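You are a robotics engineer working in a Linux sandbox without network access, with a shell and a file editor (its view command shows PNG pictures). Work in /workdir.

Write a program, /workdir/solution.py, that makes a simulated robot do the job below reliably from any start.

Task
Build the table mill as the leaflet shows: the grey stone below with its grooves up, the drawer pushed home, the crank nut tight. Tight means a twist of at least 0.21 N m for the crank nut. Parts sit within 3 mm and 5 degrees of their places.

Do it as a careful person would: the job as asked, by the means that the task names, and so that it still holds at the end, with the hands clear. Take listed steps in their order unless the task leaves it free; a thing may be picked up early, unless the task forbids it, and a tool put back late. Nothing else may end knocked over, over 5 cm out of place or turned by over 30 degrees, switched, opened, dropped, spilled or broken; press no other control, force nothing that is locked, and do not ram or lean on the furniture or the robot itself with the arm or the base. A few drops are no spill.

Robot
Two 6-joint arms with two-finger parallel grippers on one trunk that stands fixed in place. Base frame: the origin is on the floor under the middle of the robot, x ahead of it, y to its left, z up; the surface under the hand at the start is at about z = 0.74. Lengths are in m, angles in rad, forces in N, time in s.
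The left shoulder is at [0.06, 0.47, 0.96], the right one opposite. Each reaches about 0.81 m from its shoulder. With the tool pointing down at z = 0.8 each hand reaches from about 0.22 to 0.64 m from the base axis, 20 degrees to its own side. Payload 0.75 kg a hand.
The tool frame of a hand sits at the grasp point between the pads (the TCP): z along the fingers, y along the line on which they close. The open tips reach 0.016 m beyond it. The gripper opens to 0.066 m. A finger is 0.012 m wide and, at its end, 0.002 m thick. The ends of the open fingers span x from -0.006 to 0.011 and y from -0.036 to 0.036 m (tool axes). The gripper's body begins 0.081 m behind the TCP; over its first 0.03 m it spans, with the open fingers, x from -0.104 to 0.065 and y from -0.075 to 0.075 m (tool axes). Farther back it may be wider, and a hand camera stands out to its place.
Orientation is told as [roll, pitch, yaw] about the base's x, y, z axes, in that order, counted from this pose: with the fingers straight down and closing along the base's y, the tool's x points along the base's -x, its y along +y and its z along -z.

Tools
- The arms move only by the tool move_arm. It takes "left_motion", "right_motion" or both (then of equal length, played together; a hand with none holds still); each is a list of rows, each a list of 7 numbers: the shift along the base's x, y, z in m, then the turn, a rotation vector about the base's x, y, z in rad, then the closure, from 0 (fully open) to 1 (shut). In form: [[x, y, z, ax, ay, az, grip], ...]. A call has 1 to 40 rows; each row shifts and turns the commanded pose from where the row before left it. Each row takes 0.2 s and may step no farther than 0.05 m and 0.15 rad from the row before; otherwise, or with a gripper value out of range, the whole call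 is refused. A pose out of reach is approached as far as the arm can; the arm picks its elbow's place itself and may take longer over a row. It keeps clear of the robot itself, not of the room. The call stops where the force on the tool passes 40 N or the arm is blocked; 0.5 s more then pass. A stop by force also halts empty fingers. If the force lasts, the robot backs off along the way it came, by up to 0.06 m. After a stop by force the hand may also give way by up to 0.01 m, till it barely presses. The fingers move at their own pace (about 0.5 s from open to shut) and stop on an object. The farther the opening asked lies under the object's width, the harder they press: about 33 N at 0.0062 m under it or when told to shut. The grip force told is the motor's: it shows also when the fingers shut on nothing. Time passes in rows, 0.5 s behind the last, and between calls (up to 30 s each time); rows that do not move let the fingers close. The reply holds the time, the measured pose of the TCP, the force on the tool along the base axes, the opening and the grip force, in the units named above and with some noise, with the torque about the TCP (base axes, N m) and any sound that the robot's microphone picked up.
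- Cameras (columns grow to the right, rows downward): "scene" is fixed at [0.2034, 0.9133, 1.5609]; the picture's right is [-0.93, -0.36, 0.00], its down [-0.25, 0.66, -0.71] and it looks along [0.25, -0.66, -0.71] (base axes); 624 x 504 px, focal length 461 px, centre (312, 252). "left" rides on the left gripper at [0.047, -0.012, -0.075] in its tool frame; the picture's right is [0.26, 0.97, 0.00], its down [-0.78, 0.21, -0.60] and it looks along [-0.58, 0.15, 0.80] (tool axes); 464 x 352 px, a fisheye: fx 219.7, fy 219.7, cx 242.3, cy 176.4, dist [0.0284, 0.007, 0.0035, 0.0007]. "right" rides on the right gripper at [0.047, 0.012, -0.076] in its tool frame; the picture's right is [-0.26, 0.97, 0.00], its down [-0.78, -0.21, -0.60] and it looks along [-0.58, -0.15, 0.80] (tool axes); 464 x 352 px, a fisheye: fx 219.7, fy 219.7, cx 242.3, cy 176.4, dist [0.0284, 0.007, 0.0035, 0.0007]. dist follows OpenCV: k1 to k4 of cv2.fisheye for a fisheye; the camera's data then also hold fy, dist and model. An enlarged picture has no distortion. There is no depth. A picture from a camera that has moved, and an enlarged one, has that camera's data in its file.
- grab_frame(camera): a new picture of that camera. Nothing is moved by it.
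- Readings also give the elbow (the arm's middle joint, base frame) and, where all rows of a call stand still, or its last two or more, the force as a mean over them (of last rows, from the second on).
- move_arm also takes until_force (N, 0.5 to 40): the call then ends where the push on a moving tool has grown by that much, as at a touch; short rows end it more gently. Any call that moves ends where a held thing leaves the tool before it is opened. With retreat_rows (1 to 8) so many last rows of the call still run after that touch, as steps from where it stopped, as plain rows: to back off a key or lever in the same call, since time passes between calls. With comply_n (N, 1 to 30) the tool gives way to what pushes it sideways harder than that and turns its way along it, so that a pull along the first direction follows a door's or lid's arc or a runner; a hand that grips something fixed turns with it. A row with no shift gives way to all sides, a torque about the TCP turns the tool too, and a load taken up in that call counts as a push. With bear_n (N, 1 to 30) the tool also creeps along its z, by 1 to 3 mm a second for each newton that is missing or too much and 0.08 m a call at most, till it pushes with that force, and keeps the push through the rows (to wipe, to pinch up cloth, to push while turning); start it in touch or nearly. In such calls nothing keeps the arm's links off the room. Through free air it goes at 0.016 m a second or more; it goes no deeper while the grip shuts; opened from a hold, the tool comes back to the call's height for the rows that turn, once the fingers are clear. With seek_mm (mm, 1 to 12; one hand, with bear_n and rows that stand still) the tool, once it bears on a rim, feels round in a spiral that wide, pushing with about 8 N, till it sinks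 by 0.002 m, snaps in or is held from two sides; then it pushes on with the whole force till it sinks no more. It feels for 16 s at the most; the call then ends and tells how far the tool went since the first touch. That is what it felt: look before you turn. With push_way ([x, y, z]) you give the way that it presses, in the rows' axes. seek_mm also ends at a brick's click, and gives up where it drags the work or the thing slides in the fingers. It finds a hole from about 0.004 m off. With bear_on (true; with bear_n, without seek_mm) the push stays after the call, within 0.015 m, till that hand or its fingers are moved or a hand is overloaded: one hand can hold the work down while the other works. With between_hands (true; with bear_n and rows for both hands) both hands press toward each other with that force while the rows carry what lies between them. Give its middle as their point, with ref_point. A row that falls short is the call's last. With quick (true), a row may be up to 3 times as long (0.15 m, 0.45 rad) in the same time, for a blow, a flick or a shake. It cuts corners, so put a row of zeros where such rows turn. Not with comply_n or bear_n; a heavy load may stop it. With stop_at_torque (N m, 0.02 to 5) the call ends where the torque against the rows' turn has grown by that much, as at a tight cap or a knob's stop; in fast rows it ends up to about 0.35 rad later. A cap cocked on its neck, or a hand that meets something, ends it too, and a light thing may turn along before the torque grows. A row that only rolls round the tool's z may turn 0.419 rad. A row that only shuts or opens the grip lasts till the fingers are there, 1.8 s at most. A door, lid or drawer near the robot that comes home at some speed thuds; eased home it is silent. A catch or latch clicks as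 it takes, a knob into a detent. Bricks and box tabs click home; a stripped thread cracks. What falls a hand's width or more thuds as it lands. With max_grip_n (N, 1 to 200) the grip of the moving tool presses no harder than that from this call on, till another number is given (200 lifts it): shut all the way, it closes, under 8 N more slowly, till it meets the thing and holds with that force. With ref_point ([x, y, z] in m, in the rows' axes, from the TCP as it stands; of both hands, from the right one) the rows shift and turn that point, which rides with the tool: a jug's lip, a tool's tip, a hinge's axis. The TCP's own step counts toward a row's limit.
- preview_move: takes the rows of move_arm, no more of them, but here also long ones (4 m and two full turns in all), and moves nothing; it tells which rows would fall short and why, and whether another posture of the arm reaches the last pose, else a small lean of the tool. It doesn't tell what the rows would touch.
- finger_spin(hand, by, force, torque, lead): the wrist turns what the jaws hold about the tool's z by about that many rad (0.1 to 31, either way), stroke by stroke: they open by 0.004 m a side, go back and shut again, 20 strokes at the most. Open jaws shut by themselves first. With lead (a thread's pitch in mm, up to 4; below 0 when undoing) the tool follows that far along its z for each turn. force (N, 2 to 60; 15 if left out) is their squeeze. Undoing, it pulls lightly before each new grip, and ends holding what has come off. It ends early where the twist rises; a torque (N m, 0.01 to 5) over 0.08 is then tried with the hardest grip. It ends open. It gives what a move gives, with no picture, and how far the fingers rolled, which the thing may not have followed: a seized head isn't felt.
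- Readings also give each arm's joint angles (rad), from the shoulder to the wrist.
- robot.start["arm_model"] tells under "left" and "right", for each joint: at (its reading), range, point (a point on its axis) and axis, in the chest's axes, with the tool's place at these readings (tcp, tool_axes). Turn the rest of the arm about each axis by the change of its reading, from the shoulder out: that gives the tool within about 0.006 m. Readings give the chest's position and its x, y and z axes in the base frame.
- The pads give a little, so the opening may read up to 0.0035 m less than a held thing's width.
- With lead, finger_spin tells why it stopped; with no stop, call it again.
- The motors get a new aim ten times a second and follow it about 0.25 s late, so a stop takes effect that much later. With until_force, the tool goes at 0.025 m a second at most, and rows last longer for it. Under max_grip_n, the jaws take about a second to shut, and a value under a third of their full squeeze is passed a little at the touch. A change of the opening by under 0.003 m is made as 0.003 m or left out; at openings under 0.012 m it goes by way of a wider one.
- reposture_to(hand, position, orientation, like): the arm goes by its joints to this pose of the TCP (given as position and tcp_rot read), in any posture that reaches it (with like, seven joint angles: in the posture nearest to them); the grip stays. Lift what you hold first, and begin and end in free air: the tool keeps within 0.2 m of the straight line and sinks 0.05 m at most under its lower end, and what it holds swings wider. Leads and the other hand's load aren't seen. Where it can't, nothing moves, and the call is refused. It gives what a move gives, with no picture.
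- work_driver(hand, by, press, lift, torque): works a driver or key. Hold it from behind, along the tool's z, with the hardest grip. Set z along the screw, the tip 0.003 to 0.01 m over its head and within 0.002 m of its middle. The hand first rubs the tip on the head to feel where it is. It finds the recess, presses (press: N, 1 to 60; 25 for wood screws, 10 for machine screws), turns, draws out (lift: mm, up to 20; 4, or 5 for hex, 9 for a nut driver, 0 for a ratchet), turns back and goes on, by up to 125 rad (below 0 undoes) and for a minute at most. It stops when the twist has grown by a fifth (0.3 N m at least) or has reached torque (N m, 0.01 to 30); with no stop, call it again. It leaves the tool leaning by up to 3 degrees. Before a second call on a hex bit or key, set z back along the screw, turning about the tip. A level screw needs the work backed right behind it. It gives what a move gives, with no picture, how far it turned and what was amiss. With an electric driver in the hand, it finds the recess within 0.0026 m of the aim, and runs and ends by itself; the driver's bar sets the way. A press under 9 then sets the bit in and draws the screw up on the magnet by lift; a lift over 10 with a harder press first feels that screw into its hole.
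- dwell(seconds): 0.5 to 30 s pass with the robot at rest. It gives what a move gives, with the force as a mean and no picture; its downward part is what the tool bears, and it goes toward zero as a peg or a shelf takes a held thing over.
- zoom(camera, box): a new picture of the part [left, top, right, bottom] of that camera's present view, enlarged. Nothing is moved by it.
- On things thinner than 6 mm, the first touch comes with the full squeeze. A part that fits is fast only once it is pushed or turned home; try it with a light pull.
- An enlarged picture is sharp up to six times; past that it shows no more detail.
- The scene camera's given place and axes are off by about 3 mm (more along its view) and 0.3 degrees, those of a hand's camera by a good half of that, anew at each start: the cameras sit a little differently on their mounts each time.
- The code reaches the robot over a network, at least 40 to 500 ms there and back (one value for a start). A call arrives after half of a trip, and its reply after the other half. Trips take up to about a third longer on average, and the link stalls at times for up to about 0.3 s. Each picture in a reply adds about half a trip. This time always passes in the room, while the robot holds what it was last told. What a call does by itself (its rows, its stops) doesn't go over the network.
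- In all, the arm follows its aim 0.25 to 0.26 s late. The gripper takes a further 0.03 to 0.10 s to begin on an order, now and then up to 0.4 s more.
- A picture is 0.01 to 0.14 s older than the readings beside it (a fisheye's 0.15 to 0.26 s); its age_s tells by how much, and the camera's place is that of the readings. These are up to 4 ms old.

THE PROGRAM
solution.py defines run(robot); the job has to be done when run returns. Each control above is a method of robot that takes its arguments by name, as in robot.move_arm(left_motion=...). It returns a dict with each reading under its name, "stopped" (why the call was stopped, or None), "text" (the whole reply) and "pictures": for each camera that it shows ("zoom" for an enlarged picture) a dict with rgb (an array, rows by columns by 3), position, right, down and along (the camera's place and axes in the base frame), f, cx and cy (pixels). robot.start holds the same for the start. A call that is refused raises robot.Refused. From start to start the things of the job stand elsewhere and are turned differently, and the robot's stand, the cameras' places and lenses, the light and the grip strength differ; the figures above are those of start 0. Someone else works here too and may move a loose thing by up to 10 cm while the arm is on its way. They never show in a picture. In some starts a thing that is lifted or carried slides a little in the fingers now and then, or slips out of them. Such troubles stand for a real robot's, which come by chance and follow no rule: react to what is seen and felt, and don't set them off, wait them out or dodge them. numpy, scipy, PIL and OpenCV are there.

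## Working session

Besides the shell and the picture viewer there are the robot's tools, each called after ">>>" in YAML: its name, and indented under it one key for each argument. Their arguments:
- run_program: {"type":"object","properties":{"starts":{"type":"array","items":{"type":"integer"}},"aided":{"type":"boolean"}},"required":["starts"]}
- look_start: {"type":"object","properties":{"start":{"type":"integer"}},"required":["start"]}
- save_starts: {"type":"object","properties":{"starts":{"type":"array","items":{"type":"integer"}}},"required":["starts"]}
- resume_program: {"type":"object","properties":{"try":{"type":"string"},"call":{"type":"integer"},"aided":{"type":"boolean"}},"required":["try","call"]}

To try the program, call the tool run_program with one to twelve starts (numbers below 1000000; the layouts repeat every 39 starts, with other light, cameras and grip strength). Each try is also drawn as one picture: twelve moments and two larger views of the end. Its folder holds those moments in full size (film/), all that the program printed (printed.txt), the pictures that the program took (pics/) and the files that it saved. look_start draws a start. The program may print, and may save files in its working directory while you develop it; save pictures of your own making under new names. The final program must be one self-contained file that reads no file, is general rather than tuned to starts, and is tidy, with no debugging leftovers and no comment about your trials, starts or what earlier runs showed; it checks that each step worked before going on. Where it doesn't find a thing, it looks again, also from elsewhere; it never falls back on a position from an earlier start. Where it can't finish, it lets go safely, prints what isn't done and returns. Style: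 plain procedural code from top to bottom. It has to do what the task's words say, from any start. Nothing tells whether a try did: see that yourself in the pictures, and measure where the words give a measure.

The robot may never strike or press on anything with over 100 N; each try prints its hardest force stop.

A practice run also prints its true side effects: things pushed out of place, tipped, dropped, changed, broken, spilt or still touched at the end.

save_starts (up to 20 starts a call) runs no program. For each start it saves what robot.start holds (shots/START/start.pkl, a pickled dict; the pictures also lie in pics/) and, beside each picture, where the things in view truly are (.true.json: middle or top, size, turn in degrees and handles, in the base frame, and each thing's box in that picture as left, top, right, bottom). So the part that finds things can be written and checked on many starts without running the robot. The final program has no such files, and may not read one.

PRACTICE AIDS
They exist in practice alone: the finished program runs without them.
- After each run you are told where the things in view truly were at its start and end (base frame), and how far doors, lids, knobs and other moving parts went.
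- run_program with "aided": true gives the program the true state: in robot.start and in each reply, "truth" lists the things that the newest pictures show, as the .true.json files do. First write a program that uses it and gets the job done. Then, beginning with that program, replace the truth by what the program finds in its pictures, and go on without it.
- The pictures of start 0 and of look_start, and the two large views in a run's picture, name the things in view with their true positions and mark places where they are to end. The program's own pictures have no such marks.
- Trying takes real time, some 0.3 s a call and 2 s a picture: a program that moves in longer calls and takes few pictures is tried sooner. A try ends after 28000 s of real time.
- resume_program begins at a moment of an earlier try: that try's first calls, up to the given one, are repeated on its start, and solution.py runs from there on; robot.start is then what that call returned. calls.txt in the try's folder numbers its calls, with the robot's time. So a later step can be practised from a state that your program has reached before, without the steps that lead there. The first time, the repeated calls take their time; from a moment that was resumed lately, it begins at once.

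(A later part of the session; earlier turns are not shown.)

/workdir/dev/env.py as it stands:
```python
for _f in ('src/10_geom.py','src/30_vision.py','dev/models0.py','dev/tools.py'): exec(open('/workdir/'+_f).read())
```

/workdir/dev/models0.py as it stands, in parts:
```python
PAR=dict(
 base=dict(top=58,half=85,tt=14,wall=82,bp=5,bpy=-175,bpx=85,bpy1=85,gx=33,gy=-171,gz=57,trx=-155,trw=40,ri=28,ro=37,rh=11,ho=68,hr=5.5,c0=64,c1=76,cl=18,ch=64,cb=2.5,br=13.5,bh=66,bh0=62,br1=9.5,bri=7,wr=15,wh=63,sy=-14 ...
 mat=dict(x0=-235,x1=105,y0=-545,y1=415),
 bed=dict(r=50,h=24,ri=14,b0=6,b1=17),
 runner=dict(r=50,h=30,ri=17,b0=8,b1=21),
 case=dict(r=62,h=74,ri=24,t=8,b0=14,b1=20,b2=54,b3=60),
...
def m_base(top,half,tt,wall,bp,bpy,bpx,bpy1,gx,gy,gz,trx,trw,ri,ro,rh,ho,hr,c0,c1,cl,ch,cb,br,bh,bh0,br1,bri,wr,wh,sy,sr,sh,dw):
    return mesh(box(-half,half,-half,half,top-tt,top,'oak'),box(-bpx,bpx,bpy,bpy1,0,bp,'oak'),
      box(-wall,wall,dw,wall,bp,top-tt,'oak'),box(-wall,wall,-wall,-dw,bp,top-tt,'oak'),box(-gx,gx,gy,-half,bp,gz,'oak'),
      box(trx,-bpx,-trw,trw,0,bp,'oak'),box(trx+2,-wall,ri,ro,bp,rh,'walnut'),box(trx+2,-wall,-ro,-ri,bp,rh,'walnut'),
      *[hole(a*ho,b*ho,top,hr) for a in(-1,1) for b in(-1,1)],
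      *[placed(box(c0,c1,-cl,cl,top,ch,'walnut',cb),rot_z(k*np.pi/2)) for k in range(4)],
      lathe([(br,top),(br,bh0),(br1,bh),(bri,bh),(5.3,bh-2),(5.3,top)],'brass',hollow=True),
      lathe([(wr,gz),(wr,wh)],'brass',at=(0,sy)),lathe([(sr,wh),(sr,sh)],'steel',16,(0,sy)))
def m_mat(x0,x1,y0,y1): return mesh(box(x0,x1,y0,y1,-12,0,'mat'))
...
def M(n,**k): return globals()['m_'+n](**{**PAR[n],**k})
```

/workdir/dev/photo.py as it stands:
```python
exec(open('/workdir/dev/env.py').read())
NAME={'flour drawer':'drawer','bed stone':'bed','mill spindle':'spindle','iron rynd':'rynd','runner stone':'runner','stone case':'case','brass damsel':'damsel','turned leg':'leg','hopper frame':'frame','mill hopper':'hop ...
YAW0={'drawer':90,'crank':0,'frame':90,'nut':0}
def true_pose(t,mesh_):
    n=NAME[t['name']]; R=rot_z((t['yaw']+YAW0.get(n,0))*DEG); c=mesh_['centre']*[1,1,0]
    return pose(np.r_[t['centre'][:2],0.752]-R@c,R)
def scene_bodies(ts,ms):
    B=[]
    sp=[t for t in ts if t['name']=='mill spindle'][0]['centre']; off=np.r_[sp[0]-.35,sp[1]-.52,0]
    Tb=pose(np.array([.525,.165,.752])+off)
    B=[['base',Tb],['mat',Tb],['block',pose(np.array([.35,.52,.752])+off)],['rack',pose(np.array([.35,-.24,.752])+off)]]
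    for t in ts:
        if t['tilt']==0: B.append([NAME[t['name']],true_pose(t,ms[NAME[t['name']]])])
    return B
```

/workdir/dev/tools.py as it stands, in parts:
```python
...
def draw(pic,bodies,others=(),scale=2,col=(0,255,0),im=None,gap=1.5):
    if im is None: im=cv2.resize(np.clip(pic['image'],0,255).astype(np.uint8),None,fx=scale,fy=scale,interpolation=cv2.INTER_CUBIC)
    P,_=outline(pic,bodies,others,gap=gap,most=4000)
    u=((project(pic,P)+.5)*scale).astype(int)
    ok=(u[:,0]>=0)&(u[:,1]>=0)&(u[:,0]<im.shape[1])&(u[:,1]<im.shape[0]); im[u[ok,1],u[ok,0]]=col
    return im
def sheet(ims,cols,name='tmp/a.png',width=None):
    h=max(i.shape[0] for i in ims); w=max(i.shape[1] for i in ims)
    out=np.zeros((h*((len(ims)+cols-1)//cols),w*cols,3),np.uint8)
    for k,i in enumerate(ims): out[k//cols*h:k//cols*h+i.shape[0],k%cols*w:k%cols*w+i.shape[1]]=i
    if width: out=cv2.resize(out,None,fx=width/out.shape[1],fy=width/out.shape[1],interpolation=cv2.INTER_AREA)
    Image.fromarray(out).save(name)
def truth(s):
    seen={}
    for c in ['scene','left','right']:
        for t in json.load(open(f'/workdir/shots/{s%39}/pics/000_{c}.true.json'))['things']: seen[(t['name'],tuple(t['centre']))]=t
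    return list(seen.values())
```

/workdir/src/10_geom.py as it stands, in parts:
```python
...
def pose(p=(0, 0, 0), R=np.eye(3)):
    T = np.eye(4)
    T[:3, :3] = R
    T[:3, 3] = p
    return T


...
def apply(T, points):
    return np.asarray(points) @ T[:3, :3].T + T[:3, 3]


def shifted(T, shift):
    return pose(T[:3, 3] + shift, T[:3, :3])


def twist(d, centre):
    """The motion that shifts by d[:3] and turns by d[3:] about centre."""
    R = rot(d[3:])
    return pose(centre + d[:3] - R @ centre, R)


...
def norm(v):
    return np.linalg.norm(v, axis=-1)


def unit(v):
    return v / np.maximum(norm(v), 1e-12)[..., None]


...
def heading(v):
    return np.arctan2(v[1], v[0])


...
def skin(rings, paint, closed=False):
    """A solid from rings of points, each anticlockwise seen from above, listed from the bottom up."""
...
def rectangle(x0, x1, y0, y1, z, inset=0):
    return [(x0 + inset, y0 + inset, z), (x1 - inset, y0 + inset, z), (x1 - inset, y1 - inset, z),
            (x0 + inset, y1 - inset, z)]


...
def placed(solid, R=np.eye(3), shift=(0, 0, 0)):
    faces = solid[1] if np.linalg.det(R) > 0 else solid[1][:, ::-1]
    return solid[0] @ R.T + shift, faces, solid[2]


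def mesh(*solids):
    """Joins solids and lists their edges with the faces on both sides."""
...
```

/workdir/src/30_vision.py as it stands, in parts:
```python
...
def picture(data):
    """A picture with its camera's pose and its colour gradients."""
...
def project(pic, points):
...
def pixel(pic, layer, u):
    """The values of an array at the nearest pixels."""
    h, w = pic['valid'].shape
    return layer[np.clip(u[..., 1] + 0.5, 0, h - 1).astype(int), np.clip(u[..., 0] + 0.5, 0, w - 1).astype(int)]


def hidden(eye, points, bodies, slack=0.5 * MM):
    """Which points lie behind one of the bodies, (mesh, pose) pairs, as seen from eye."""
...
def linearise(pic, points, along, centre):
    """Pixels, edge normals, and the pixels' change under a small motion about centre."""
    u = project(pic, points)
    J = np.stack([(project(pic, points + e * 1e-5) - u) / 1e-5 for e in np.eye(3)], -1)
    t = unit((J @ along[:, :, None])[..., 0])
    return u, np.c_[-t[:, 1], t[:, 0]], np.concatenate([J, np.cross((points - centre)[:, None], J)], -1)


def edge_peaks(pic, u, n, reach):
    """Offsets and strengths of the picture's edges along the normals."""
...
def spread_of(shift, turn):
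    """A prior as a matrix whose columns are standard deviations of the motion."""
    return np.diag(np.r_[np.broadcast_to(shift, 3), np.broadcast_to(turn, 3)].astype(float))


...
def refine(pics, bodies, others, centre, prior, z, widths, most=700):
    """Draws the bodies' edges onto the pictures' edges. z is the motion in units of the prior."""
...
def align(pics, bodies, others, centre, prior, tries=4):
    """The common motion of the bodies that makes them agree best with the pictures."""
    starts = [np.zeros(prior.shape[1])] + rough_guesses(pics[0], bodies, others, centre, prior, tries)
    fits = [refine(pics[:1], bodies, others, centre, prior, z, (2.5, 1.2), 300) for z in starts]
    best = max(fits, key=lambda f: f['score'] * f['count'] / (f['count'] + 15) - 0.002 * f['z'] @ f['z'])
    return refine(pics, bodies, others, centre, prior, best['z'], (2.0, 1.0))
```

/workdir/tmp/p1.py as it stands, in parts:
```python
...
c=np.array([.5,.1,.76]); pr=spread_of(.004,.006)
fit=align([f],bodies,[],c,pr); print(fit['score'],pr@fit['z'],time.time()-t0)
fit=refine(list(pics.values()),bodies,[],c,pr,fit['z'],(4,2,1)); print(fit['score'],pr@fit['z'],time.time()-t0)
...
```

View /workdir/tmp/b.png

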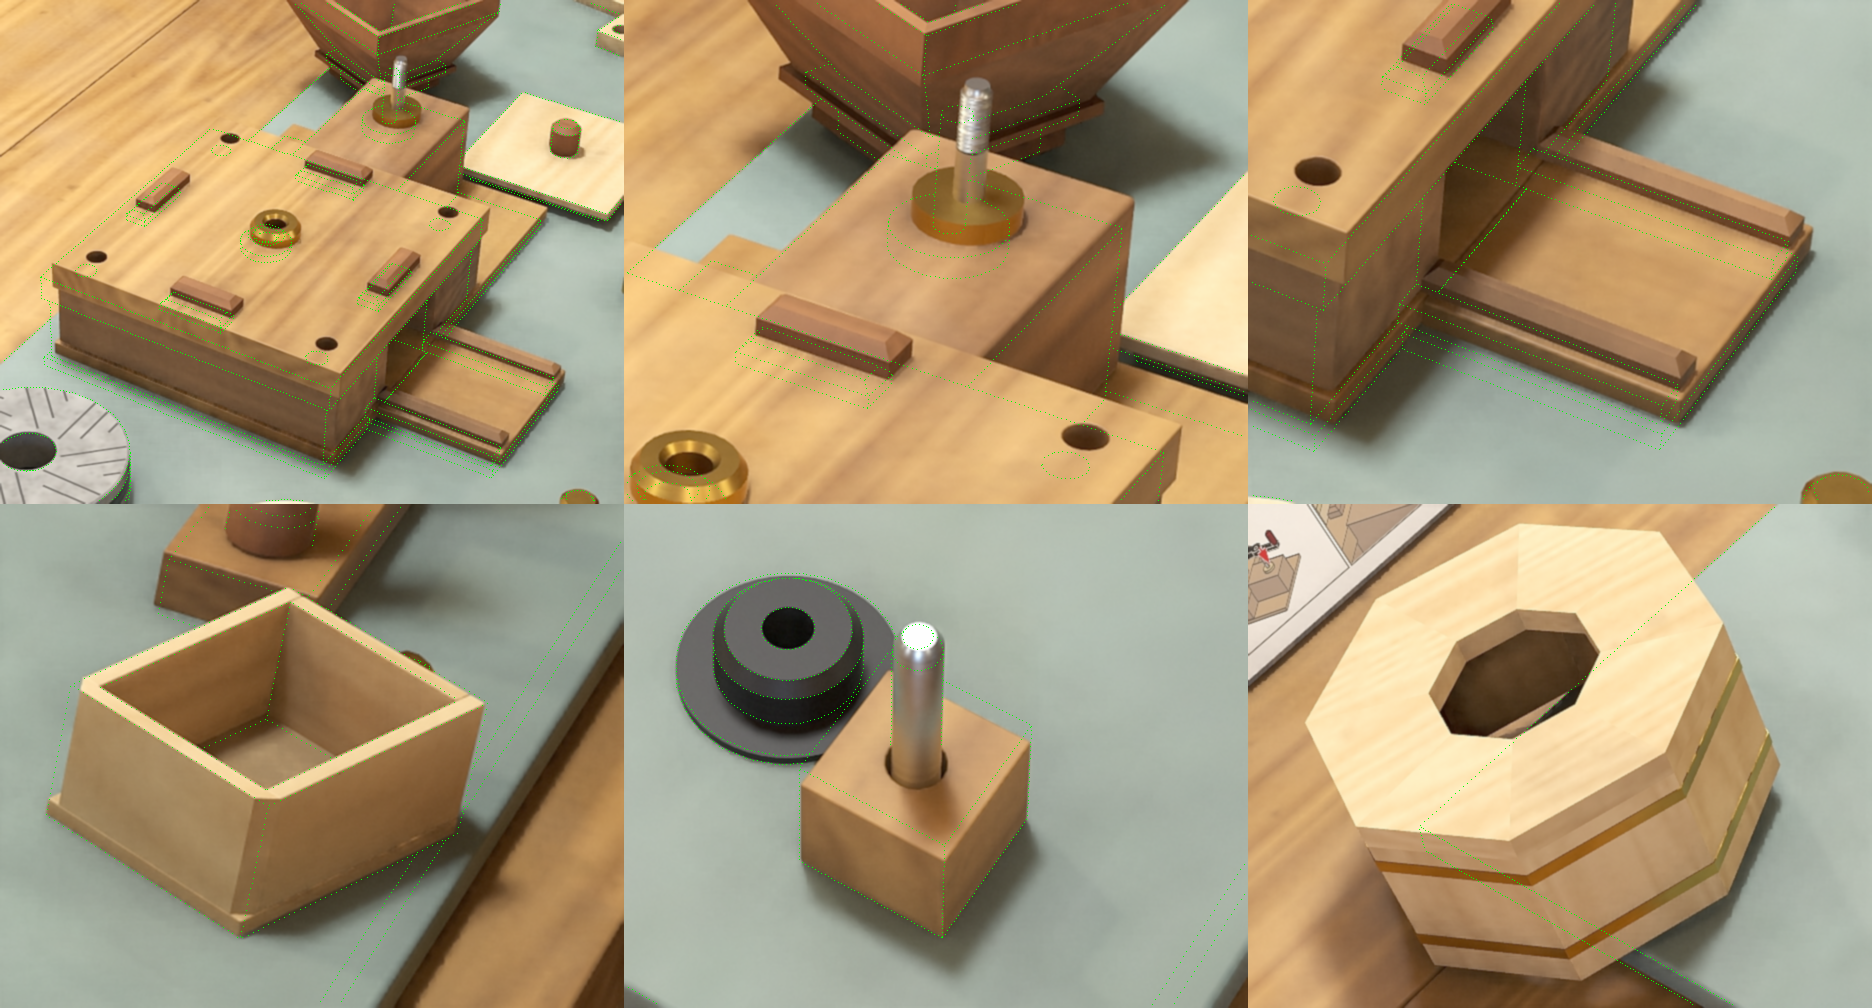

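View /workdir/tmp/a.png

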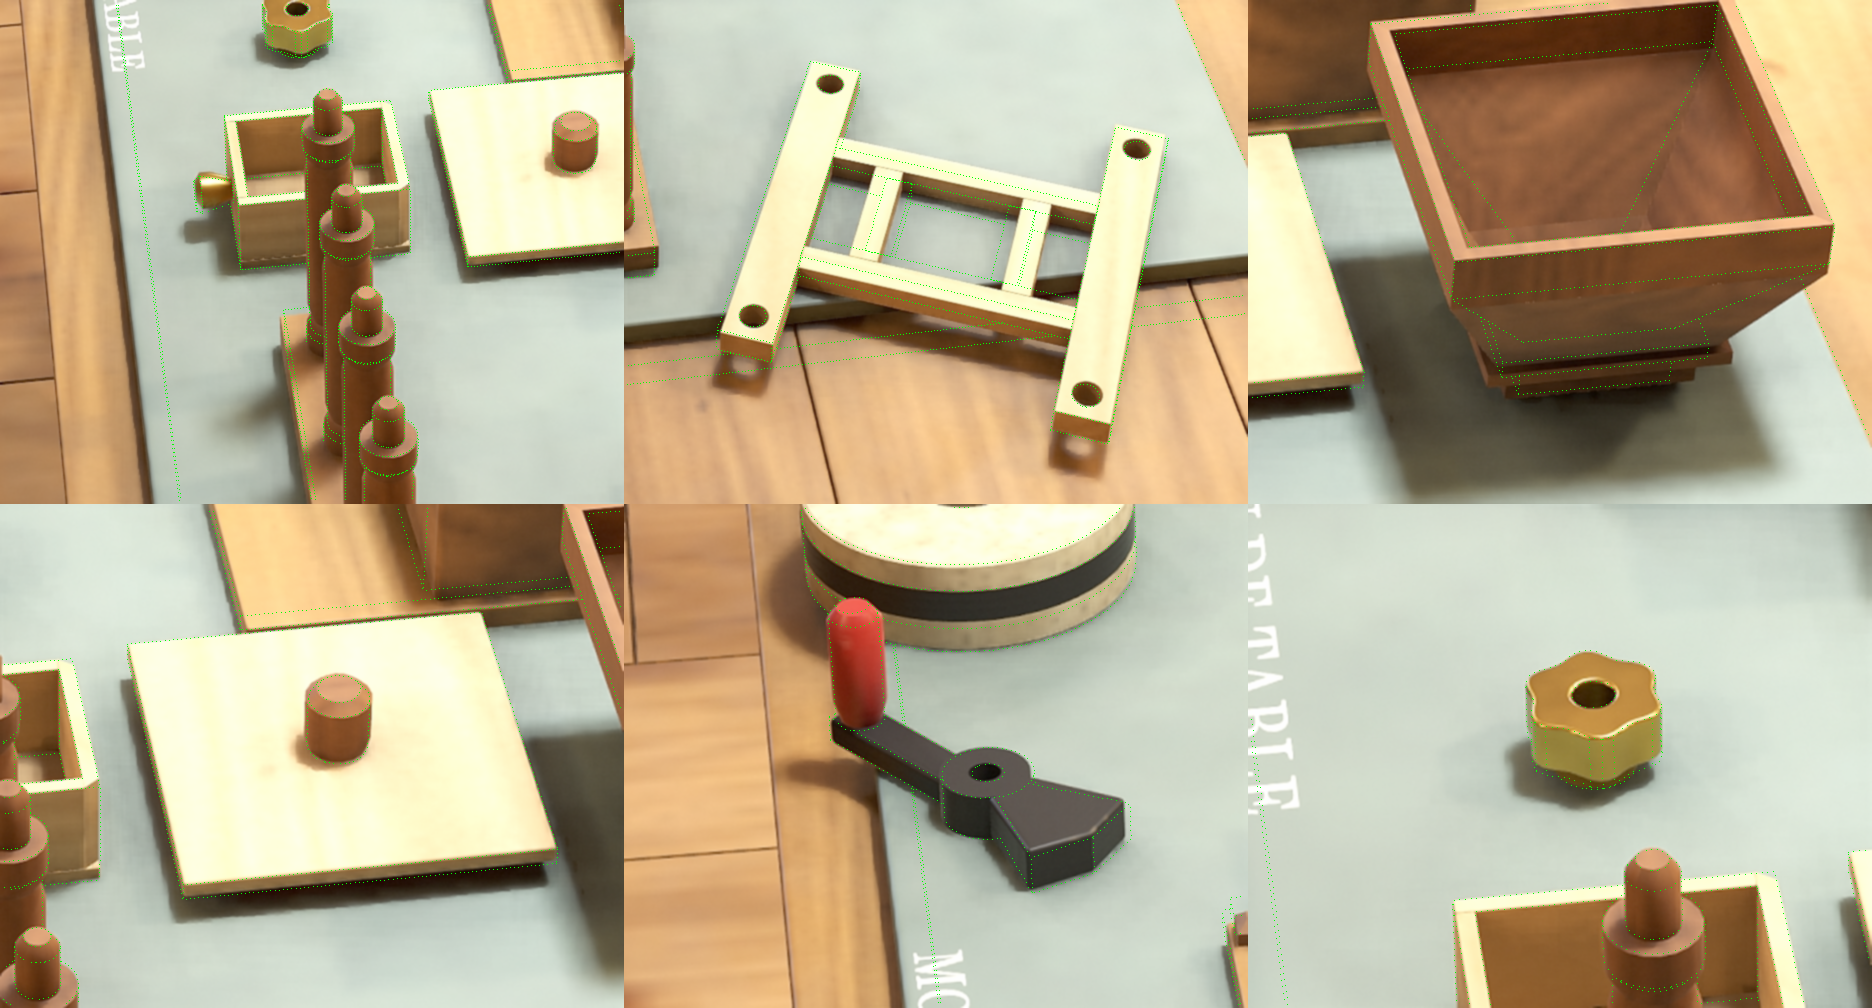

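```bash
cd /workdir; cat >> dev/photo.py <<'E'
def load_par():
    if os.path.exists('/workdir/dev/par.json'):
        for n,p in json.load(open('/workdir/dev/par.json')).items(): PAR[n].update({k:v for k,v in p.items() if k in PAR[n]})
def outline_idx(pic,m,T,allb,gap=4):
    eye=pic['T'][:3,3]
    front=((apply(inv(T),eye)-m['V'][m['F'][:,0]])*m['N']).sum(1)[m['sides']]>0
    E=m['E'][(m['drawn']&front.any(1))|(front[:,0]!=front[:,1])]
    a,b=apply(T,m['V'][E[:,0]]),apply(T,m['V'][E[:,1]])
    total=np.r_[0,np.cumsum(norm(unit(a-eye)-unit(b-eye))*pic['f']+1e-9)]
    at=np.arange(.5,total[-1],gap); k=np.searchsorted(total,at)-1; t=((at-total[k])/(total[k+1]-total[k]))[:,None]
    P=a[k]+(b-a)[k]*t; s=np.nonzero(pixel(pic,pic['valid'],project(pic,P)))[0]
    if len(s): s=s[~hidden(eye,P[s],allb)]
    return P[s],unit(b-a)[k[s]],E[k[s]],t[s]
def bundle(scenes,widths,sd=2.0,fixed=()):
    # scenes: dict(pics,B=[[name,T,prior6]],cam=prior6)
    keys=[(n,k) for n in PAR for k in PAR[n] if (n,k) not in fixed and any(b[0]==n for sc in scenes for b in sc['B'])]; ix={k:i for i,k in enumerate(keys)}; N=len(keys)
    for sc in scenes:
        sc['i']=N; N+=6+6*len(sc['B'])
    pri=np.r_[np.full(len(keys),sd),np.concatenate([np.r_[sc['cam'],np.concatenate([b[2] for b in sc['B']])] for sc in scenes])]
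    z=np.zeros(N)
    for width in widths:
        ms={n:M(n) for n in PAR}; dV={(n,k):(M(n,**{k:PAR[n][k]+.01})['V']-ms[n]['V'])/.01 for n,k in keys}
        rows=[]
        for sc in scenes:
            allb=[(ms[b[0]],b[1]) for b in sc['B']]+sc.get('occ',[]); c0=sc.get('c',np.array([.5,.1,.76]))
            for pic in sc['pics']:
                for j,(n,T,_) in enumerate(sc['B']):
                    P,al,E,t=outline_idx(pic,ms[n],T,allb)
                    if len(P)<3: continue
                    u,nn,J=linearise(pic,P,al,T[:3,3]); Jo=(nn[:,None]@J)[:,0]; Jp=Jo[:,:3]
                    Jc=-np.c_[Jp,np.cross(P-c0,Jp)]; ks=[k for k in keys if k[0]==n]
                    Js=np.array([((((1-t)*dV[k][E[:,0]]+t*dV[k][E[:,1]])@T[:3,:3].T)*Jp).sum(1) for k in ks]).reshape(len(ks),len(P)).T
                    idx=np.r_[[ix[k] for k in ks],sc['i']+np.arange(6),sc['i']+6+6*j+np.arange(6)].astype(int)
                    w=max(0.8,width*MM*pic['f']/norm(P-pic['T'][:3,3]).mean())
                    rows.append((idx,np.c_[Js,Jc,Jo]*pri[idx],*edge_peaks(pic,u,nn,int(2.5*w+2)),w,n))
        st=np.zeros(N)
        for f in np.geomspace(1,.6,6):
            H=np.eye(N); g=-z.copy(); sco={}
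            for idx,A,off,s,w0,n in rows:
                sg=w0*f; w=s*np.exp(-.5*((off-(A@st[idx])[:,None])/sg)**2); tot=w.sum(1); tg=(w*off).sum(1)/(tot+1e-9); wt=tot/(tot+.25)/(4*sg*sg)
                H[np.ix_(idx,idx)]+=A.T@(A*wt[:,None]); g[idx]+=A.T@(wt*tg); sco.setdefault(n,[]).append(w.max(1))
            st=np.linalg.solve(H,g)
        z+=st; d=st*pri
        for (n,k),i in ix.items(): PAR[n][k]=round(float(PAR[n][k]+d[i]),3)
        for sc in scenes:
            i=sc['i']; c0=sc.get('c',np.array([.5,.1,.76]))
            for pic in sc['pics']: pic['T']=twist(d[i:i+6],c0)@pic['T']
            for j,b in enumerate(sc['B']): b[1]=twist(d[i+6+6*j:i+12+6*j],b[1][:3,3])@b[1]
    print({n:round(float(np.concatenate(v).mean()),2) for n,v in sco.items()})
    sdv=np.sqrt(np.diag(np.linalg.inv(H)))*pri
    for n in PAR:
        if any(k[0]==n for k in keys): print(n,' '.join(f"{k}={v:.1f}"+('?' if (n,k) in ix and sdv[ix[n,k]]>.4 else '') for k,v in PAR[n].items()))
E
cat > tmp/p2.py <<'E'
exec(open('dev/photo.py').read())
PAR['mat'].update(x0=-245,x1=105,y0=-515,y1=415); PAR['frame'].update(x0=27,x1=37,s0=27,s1=37,h=12); PAR['hopper'].update(na=25,fa=33,fz0=8,fz1=12,a1=27); PAR['block']['h']=28; PAR['base'].update(wr=13.5,top=60,gz=60,ch=66,bh=68,bh0=64,wh=66,sh=97)
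ms={n:M(n) for n in PAR}; scenes=[]
for run,s in [('010',7),('010',2),('010',31),('010',25),('008',22),('008',5)]:
    o=pickle.load(open(f'runs/{run}_start{s}/looks.pkl','rb'))
    B=scene_bodies(truth(s),ms); f=picture(o['f'])
    pics=[picture(v[0] if isinstance(v,tuple) else v) for k,v in o.items() if k[0] not in 'gGo' and k!='f']
    bodies=[(ms[n],T) for n,T in B]
    c=np.array([.5,.1,.76]); pr=spread_of(.004,.006)
    fit=align([f],bodies[2:],bodies[:2],c,pr); fit=refine(pics,bodies[2:],bodies[:2],c,pr,fit['z'],(4,2,1))
    for p in pics+[f]: p['T']=inv(fit['motion'])@p['T']
    fb=align([f],bodies[:1],bodies[1:],B[0][1][:3,3],spread_of([.008,.008,1e-6],[1e-6,1e-6,.02]))
    B[0][1]=fb['motion']@B[0][1]; print(s,fb['score'],B[0][1][:3,3],heading(B[0][1][:3,0]))
    B[1][1]=shifted(B[1][1],[0,0,0])
    e=1e-7
    scenes.append(dict(pics=pics+[f],cam=[.004]*3+[.006]*3,B=[[n,T,[.003,.003,e,e,e,.01] if n=='base' else [.0003,.0003,e,e,e,.006] if n!='mat' else [e]*6] for n,T in B]))
fixed=[('bed','h'),('runner','h'),('case','h'),('leg','h'),('frame','h'),('hopper','h'),('spindle','h')]
bundle(scenes,(3,2,1.5,1,.6,.4,.3),fixed=fixed)
for sc in scenes: print(sc['B'][0][1][:3,3],heading(sc['B'][0][1][:3,0]))
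json.dump(PAR,open('dev/par.json','w')); pickle.dump([dict(T=sc['pics'][0]['T'],B=sc['B']) for sc in scenes],open('tmp/sc.pkl','wb'))
ms={n:M(n) for n in PAR}; ims=[]
for i,j in ((2,0),(2,2),(2,1),(0,8),(0,9),(1,15)):
    sc=scenes[i]; p=sc['pics'][j]; p['image']=255*(p['image']/255).clip(0,1)**.7; ims.append(draw(p,[(ms[b[0]],b[1]) for b in sc['B']],scale=1,gap=3))
sheet(ims,3)
E
time python3 tmp/p2.py
```

```text
7 0.5887399541598016 [0.525  0.1542 0.752 ] 0.006211192631177535
2 0.5812501761500414 [0.525  0.1553 0.752 ] 0.0018835996379796178
31 0.6238613650752708 [0.5252 0.1543 0.752 ] 0.006608292803733608
25 0.5941354054699768 [0.5251 0.1547 0.752 ] 0.005701094232549775
22 0.6129751279890311 [0.5245 0.1543 0.752 ] 0.0035811657130293416
5 0.585317763723381 [0.5252 0.1548 0.752 ] 0.004827588190520196
{'base': 0.59, 'mat': 0.59, 'bed': 0.52, 'runner': 0.61, 'frame': 0.71, 'hopper': 0.75, 'lid': 0.77, 'rack': 0.75, 'drawer': 0.66, 'nut': 0.62, 'case': 0.57, 'block': 0.77, 'spindle': 0.66, 'rynd': 0.76, 'damsel': 0.64, 'crank': 0.56, 'leg': 0.64}
base top=59.4 half=84.9 tt=15.6 wall=82.7 bp=7.6 bpy=-174.7 bpx=84.8 bpy1=84.9 gx=31.6 gy=-171.2 gz=59.3 trx=-154.9 trw=40.3 ri=27.6 ro=40.4 rh=7.5 ho=68.0 hr=5.5 c0=64.1 c1=76.0 cl=18.0 ch=64.6 cb=-0.0 br=13.4 bh=67.7 bh0=64.5 br1=11.4 bri=7.1 wr=13.8 wh=65.6 sy=-140.1 sr=3.9 sh=96.9 dw=27.7
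mat x0=-244.4 x1=104.2 y0=-524.0 y1=413.9
bed r=50.0 h=24.0 ri=14.3 b0=9.1 b1=17.4
runner r=50.0 h=30.0 ri=16.7 b0=11.2 b1=21.5
case r=63.0 h=74.0 ri=25.9 t=10.0 b0=20.0 b1=20.0 b2=53.6 b3=58.0
lid a=48.8 z0=7.7 z1=11.8 kr=8.8 kh=28.3 kh0=28.2 kr1=8.9 ua=36.2
hopper a=48.1 h=72.0 z2=56.0 ai=44.0 a1=29.1 z1=13.2 fa=32.0 fz0=13.9 fz1=18.0 na=22.1 oi=21.4
frame lx=79.9 y0=57.1 y1=78.9 h=12.0 ho=68.0 hr=6.0 x0=26.2 x1=37.9 s0=26.1 s1=37.9
drawer x0=-25.1 x1=38.8 w=25.9 h=31.8 t=3.9 kz=16.5 kr0=3.5 kr1=6.0 kx=-39.1
rynd r=24.0 t=2.0 hr=16.0 hz=11.0 hr1=13.5 h=14.0 ri=5.5
damsel r=9.3 z0=12.1 z1=8.0 rw=6.8 z2=25.6 z3=30.1 r1=8.8 z4=52.3? r2=8.9 h=53.2
spindle r=5.0 h=64.0 z=62.1 r1=3.5
block a=16.9 h=24.6
leg tr=4.9 z0=12.0? r=8.9 z1=23.8 rs=8.3 z2=106.2 z3=115.0 z4=127.3 h=130.0 r1=3.0
rack a=16.9 l=91.9 h=13.8
nut r=13.9 lobe=1.2 h=17.7 z0=6.7 ri=4.6 rn=8.8
crank hr=13.0 hh=14.2 ri=4.6 aw=6.6 az0=0.8 az1=8.2 ax=59.2 px=53.1 pr=7.7 ph=46.0 wx=-43.5 wx1=-37.5 ww=18.4 w0=7.6 wh=13.7
[0.5255 0.1541 0.752 ] -0.0006054921604932685
[0.525  0.1559 0.752 ] -0.0002590292968237916
[0.5255 0.1541 0.752 ] -0.0003292563242620287
[0.5251 0.156  0.752 ] -0.0001423114439660408
[0.5247 0.1558 0.752 ] 8.788455049526367e-05
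[0.525  0.1541 0.752 ] -0.00021183923165121296
real	0m36.265s
user	0m58.770s
sys	0m2.110s
```

View /workdir/tmp/a.png

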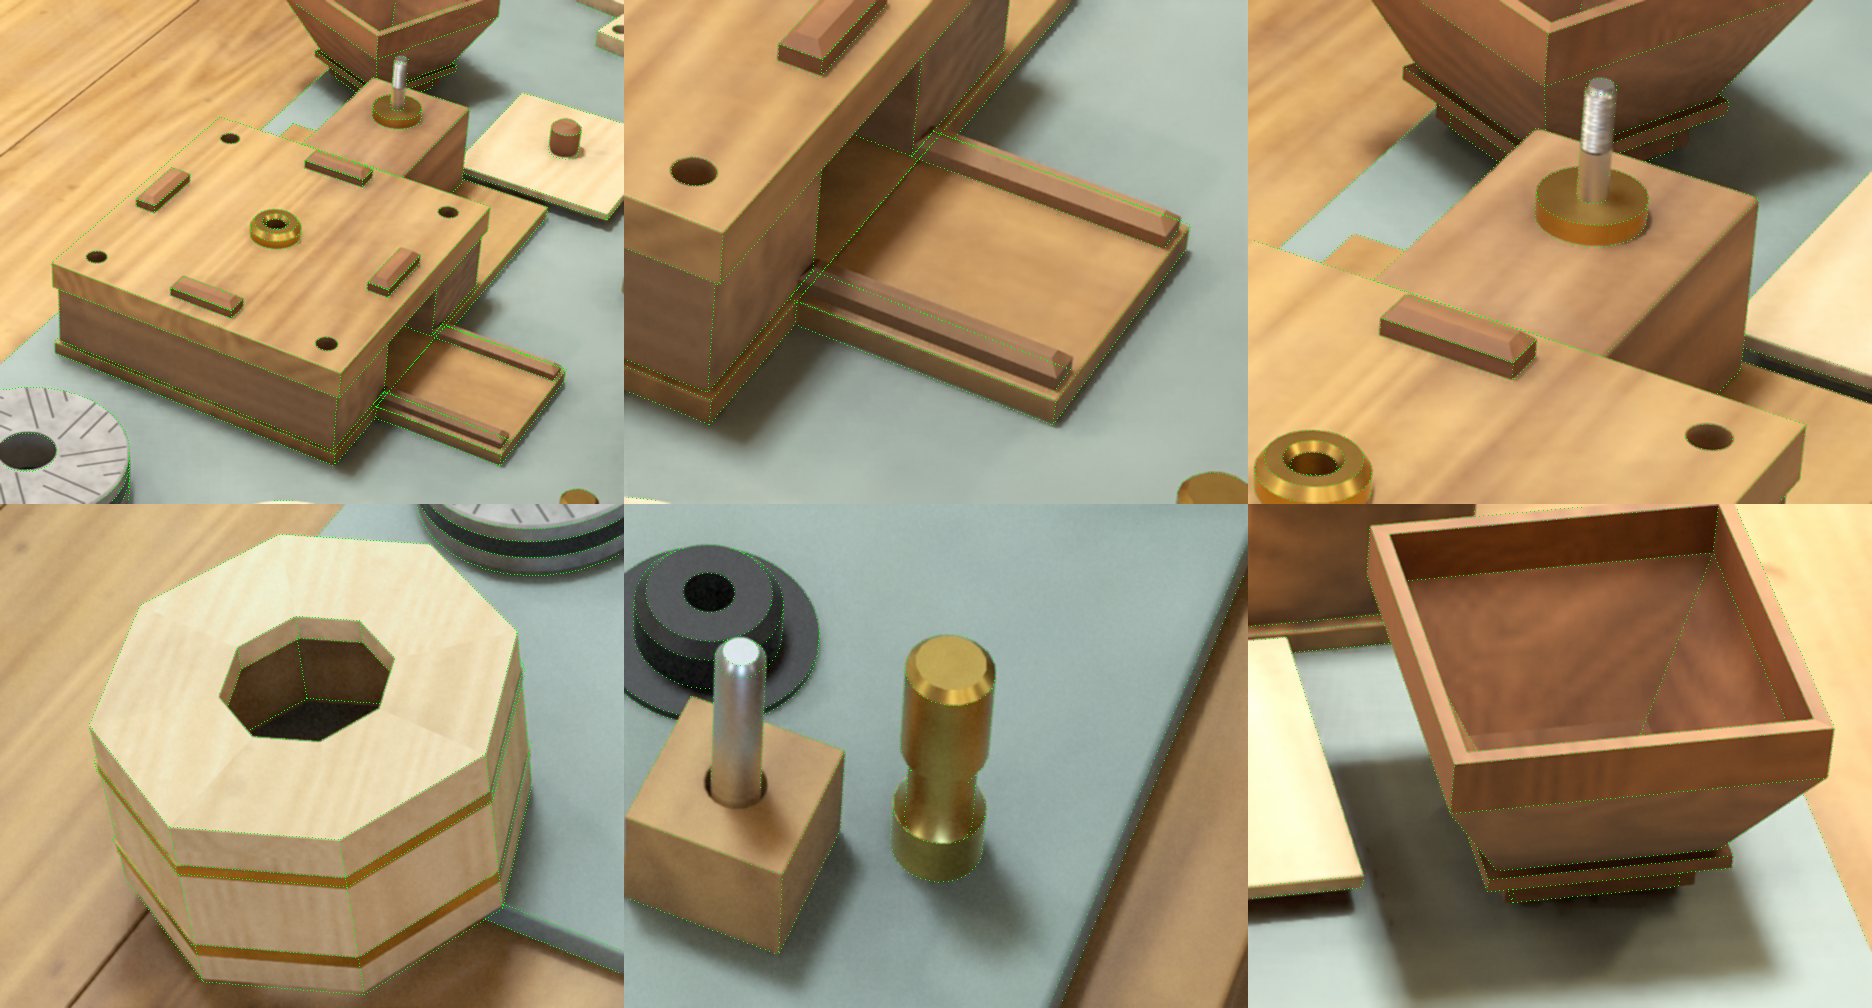

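```bash
cd /workdir; python3 - <<'E'
import re
s=open('dev/models0.py').read()
s=s.replace("box(trx+2,-wall,ri,ro,bp,rh,'walnut'),box(trx+2,-wall,-ro,-ri,bp,rh,'walnut')","box(trx+1,-bpx,ri,ro,bp,rh,'walnut',3),box(trx+1,-bpx,-ro,-ri,bp,rh,'walnut',3)")
s=s.replace("(sr,sh)]","(sr,sh-1.2),(sr-1.2,sh)]")
s+='''
PAR['finger']=dict(x0=-6,x1=6,zt=16,t=2,xa=-24,xb=22,zm=-36,ym=25,im=5,xc=-28,xd=29,zb=-52,yb=26,ib=7,xe=-21,xf=21,ze=-60,gap=0)
def finger_solid(x0,x1,zt,t,xa,xb,zm,ym,im,xc,xd,zb,yb,ib,xe,xf,ze,gap):
    return skin([rectangle(xe,xf,ib,yb,-80),rectangle(xe,xf,ib,yb,ze),rectangle(xc,xd,ib,yb,zb),rectangle(xa,xb,im,ym,zm),rectangle(x0,x1,gap,t,zt)],'hand')
def m_finger(**k): return mesh(finger_solid(**k))
'''
open('dev/models0.py','w').write(s)
import json
P=json.load(open('dev/par.json'))
P['base'].update(top=60,half=85,tt=16,wall=83,bp=8,bpy=-175,bpx=85,bpy1=85,gx=32,gy=-172,gz=60,trx=-155,trw=40,ri=27.5,ro=37.5,rh=16,ch=68,cb=3,br=13.5,bh=68,bh0=65,br1=10.5,bri=7.3,wr=14,wh=66,sy=-140,sr=4,sh=98)
P['mat'].update(x0=-245,x1=105,y0=-515,y1=425)
P['case'].update(b0=14,b1=19,b2=54,b3=59)
P['lid'].update(kh=31,kh0=28,kr1=6,kr=9,z0=8,z1=12,ua=42)
P['hopper'].update(a1=27,z1=18)
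P['damsel'].update(r=9.5,z0=12,z1=17,rw=6.5,z2=27,z3=31,r1=9,z4=52.5,r2=7,h=55)
P['leg'].update(z0=14,z3=116)
json.dump(P,open('dev/par.json','w'))
E
sed -i "s/np.array(\[.525,.165,.752\])/np.array([.525,.155,.752])/" dev/photo.py
python3 - <<'E'
s=open('/workdir/tmp/p2.py').read()
s=s.replace(s.split('\n')[1],"load_par()").replace("(3,2,1.5,1,.6,.4,.3),","(.7,.5,.4,.3,.3),sd=.7,").replace("[.003,.003,e,e,e,.01]","[e]*6").replace("B[0][1]=fb['motion']@B[0][1];","").replace("fixed=[","fixed=[('base','top'),('lid','kh'),('damsel','h'),('base','cb'),")
s=s.replace("bodies[2:],bodies[:2]","bodies,[]").replace("((2,0),(2,2),(2,1),(0,8),(0,9),(1,15))","((2,2),(3,2),(2,10),(3,1),(2,17),(0,16))")
open('/workdir/tmp/p2.py','w').write(s)
E
python3 tmp/p2.py | tail -24 | head -18
cat > tmp/p3.py <<'E'
exec(open('dev/photo.py').read()); load_par()
scenes=[]; e=1e-7
for s in (7,31,2,25):
    o=pickle.load(open(f'runs/010_start{s}/looks.pkl','rb')); B=[];
    for k in ('own0','own0.25','own0.5','own0.75'):
        f,p,R,w=o[k]; pic=picture(f); pic['T']=inv(pose(p,R))@pic['T']
        scenes.append(dict(pics=[pic],cam=[.0008]*3+[.002]*3,c=pic['T'][:3,3],B=[['finger',pose([0,w/2,0]),[e]*6],['finger',pose([0,-w/2,0],np.diag([1,-1,1])),[e]*6]],s=s,w=w))
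    print(s,[round(o[k][3],4) for k in o if k[:3]=='own'])
ms={'finger':M('finger')}
def show():
    m=M('finger'); ims=[]
    for i in (0,2,8,10):
        sc=scenes[i]; p=dict(sc['pics'][0]); p['image']=255*(p['image']/255).clip(0,1)**.5
        w=sc['w']; mm=mesh(placed(finger_solid(**PAR['finger']),shift=(0,w*500,0)),placed(finger_solid(**PAR['finger']),np.diag([1,-1,1]),(0,-w*500,0)))
        ims.append(draw(p,[(mm,np.eye(4))],scale=2))
    sheet(ims,2,'tmp/b.png',1500)
show()
E
python3 tmp/p3.py
```

```text
7 [0.0656, 0.0497, 0.0327, 0.0165, 0.0]
31 [0.0659, 0.05, 0.033, 0.0169, 0.0]
2 [0.066, 0.05, 0.033, 0.017, 0.0]
25 [0.0658, 0.0496, 0.0328, 0.0168, 0.0]  File "/workdir/tmp/p2.py", line 13
    print(s,fb['score'],B[0][1][:3,3],heading(B[0][1][:3,0]))
IndentationError: unexpected indent
```

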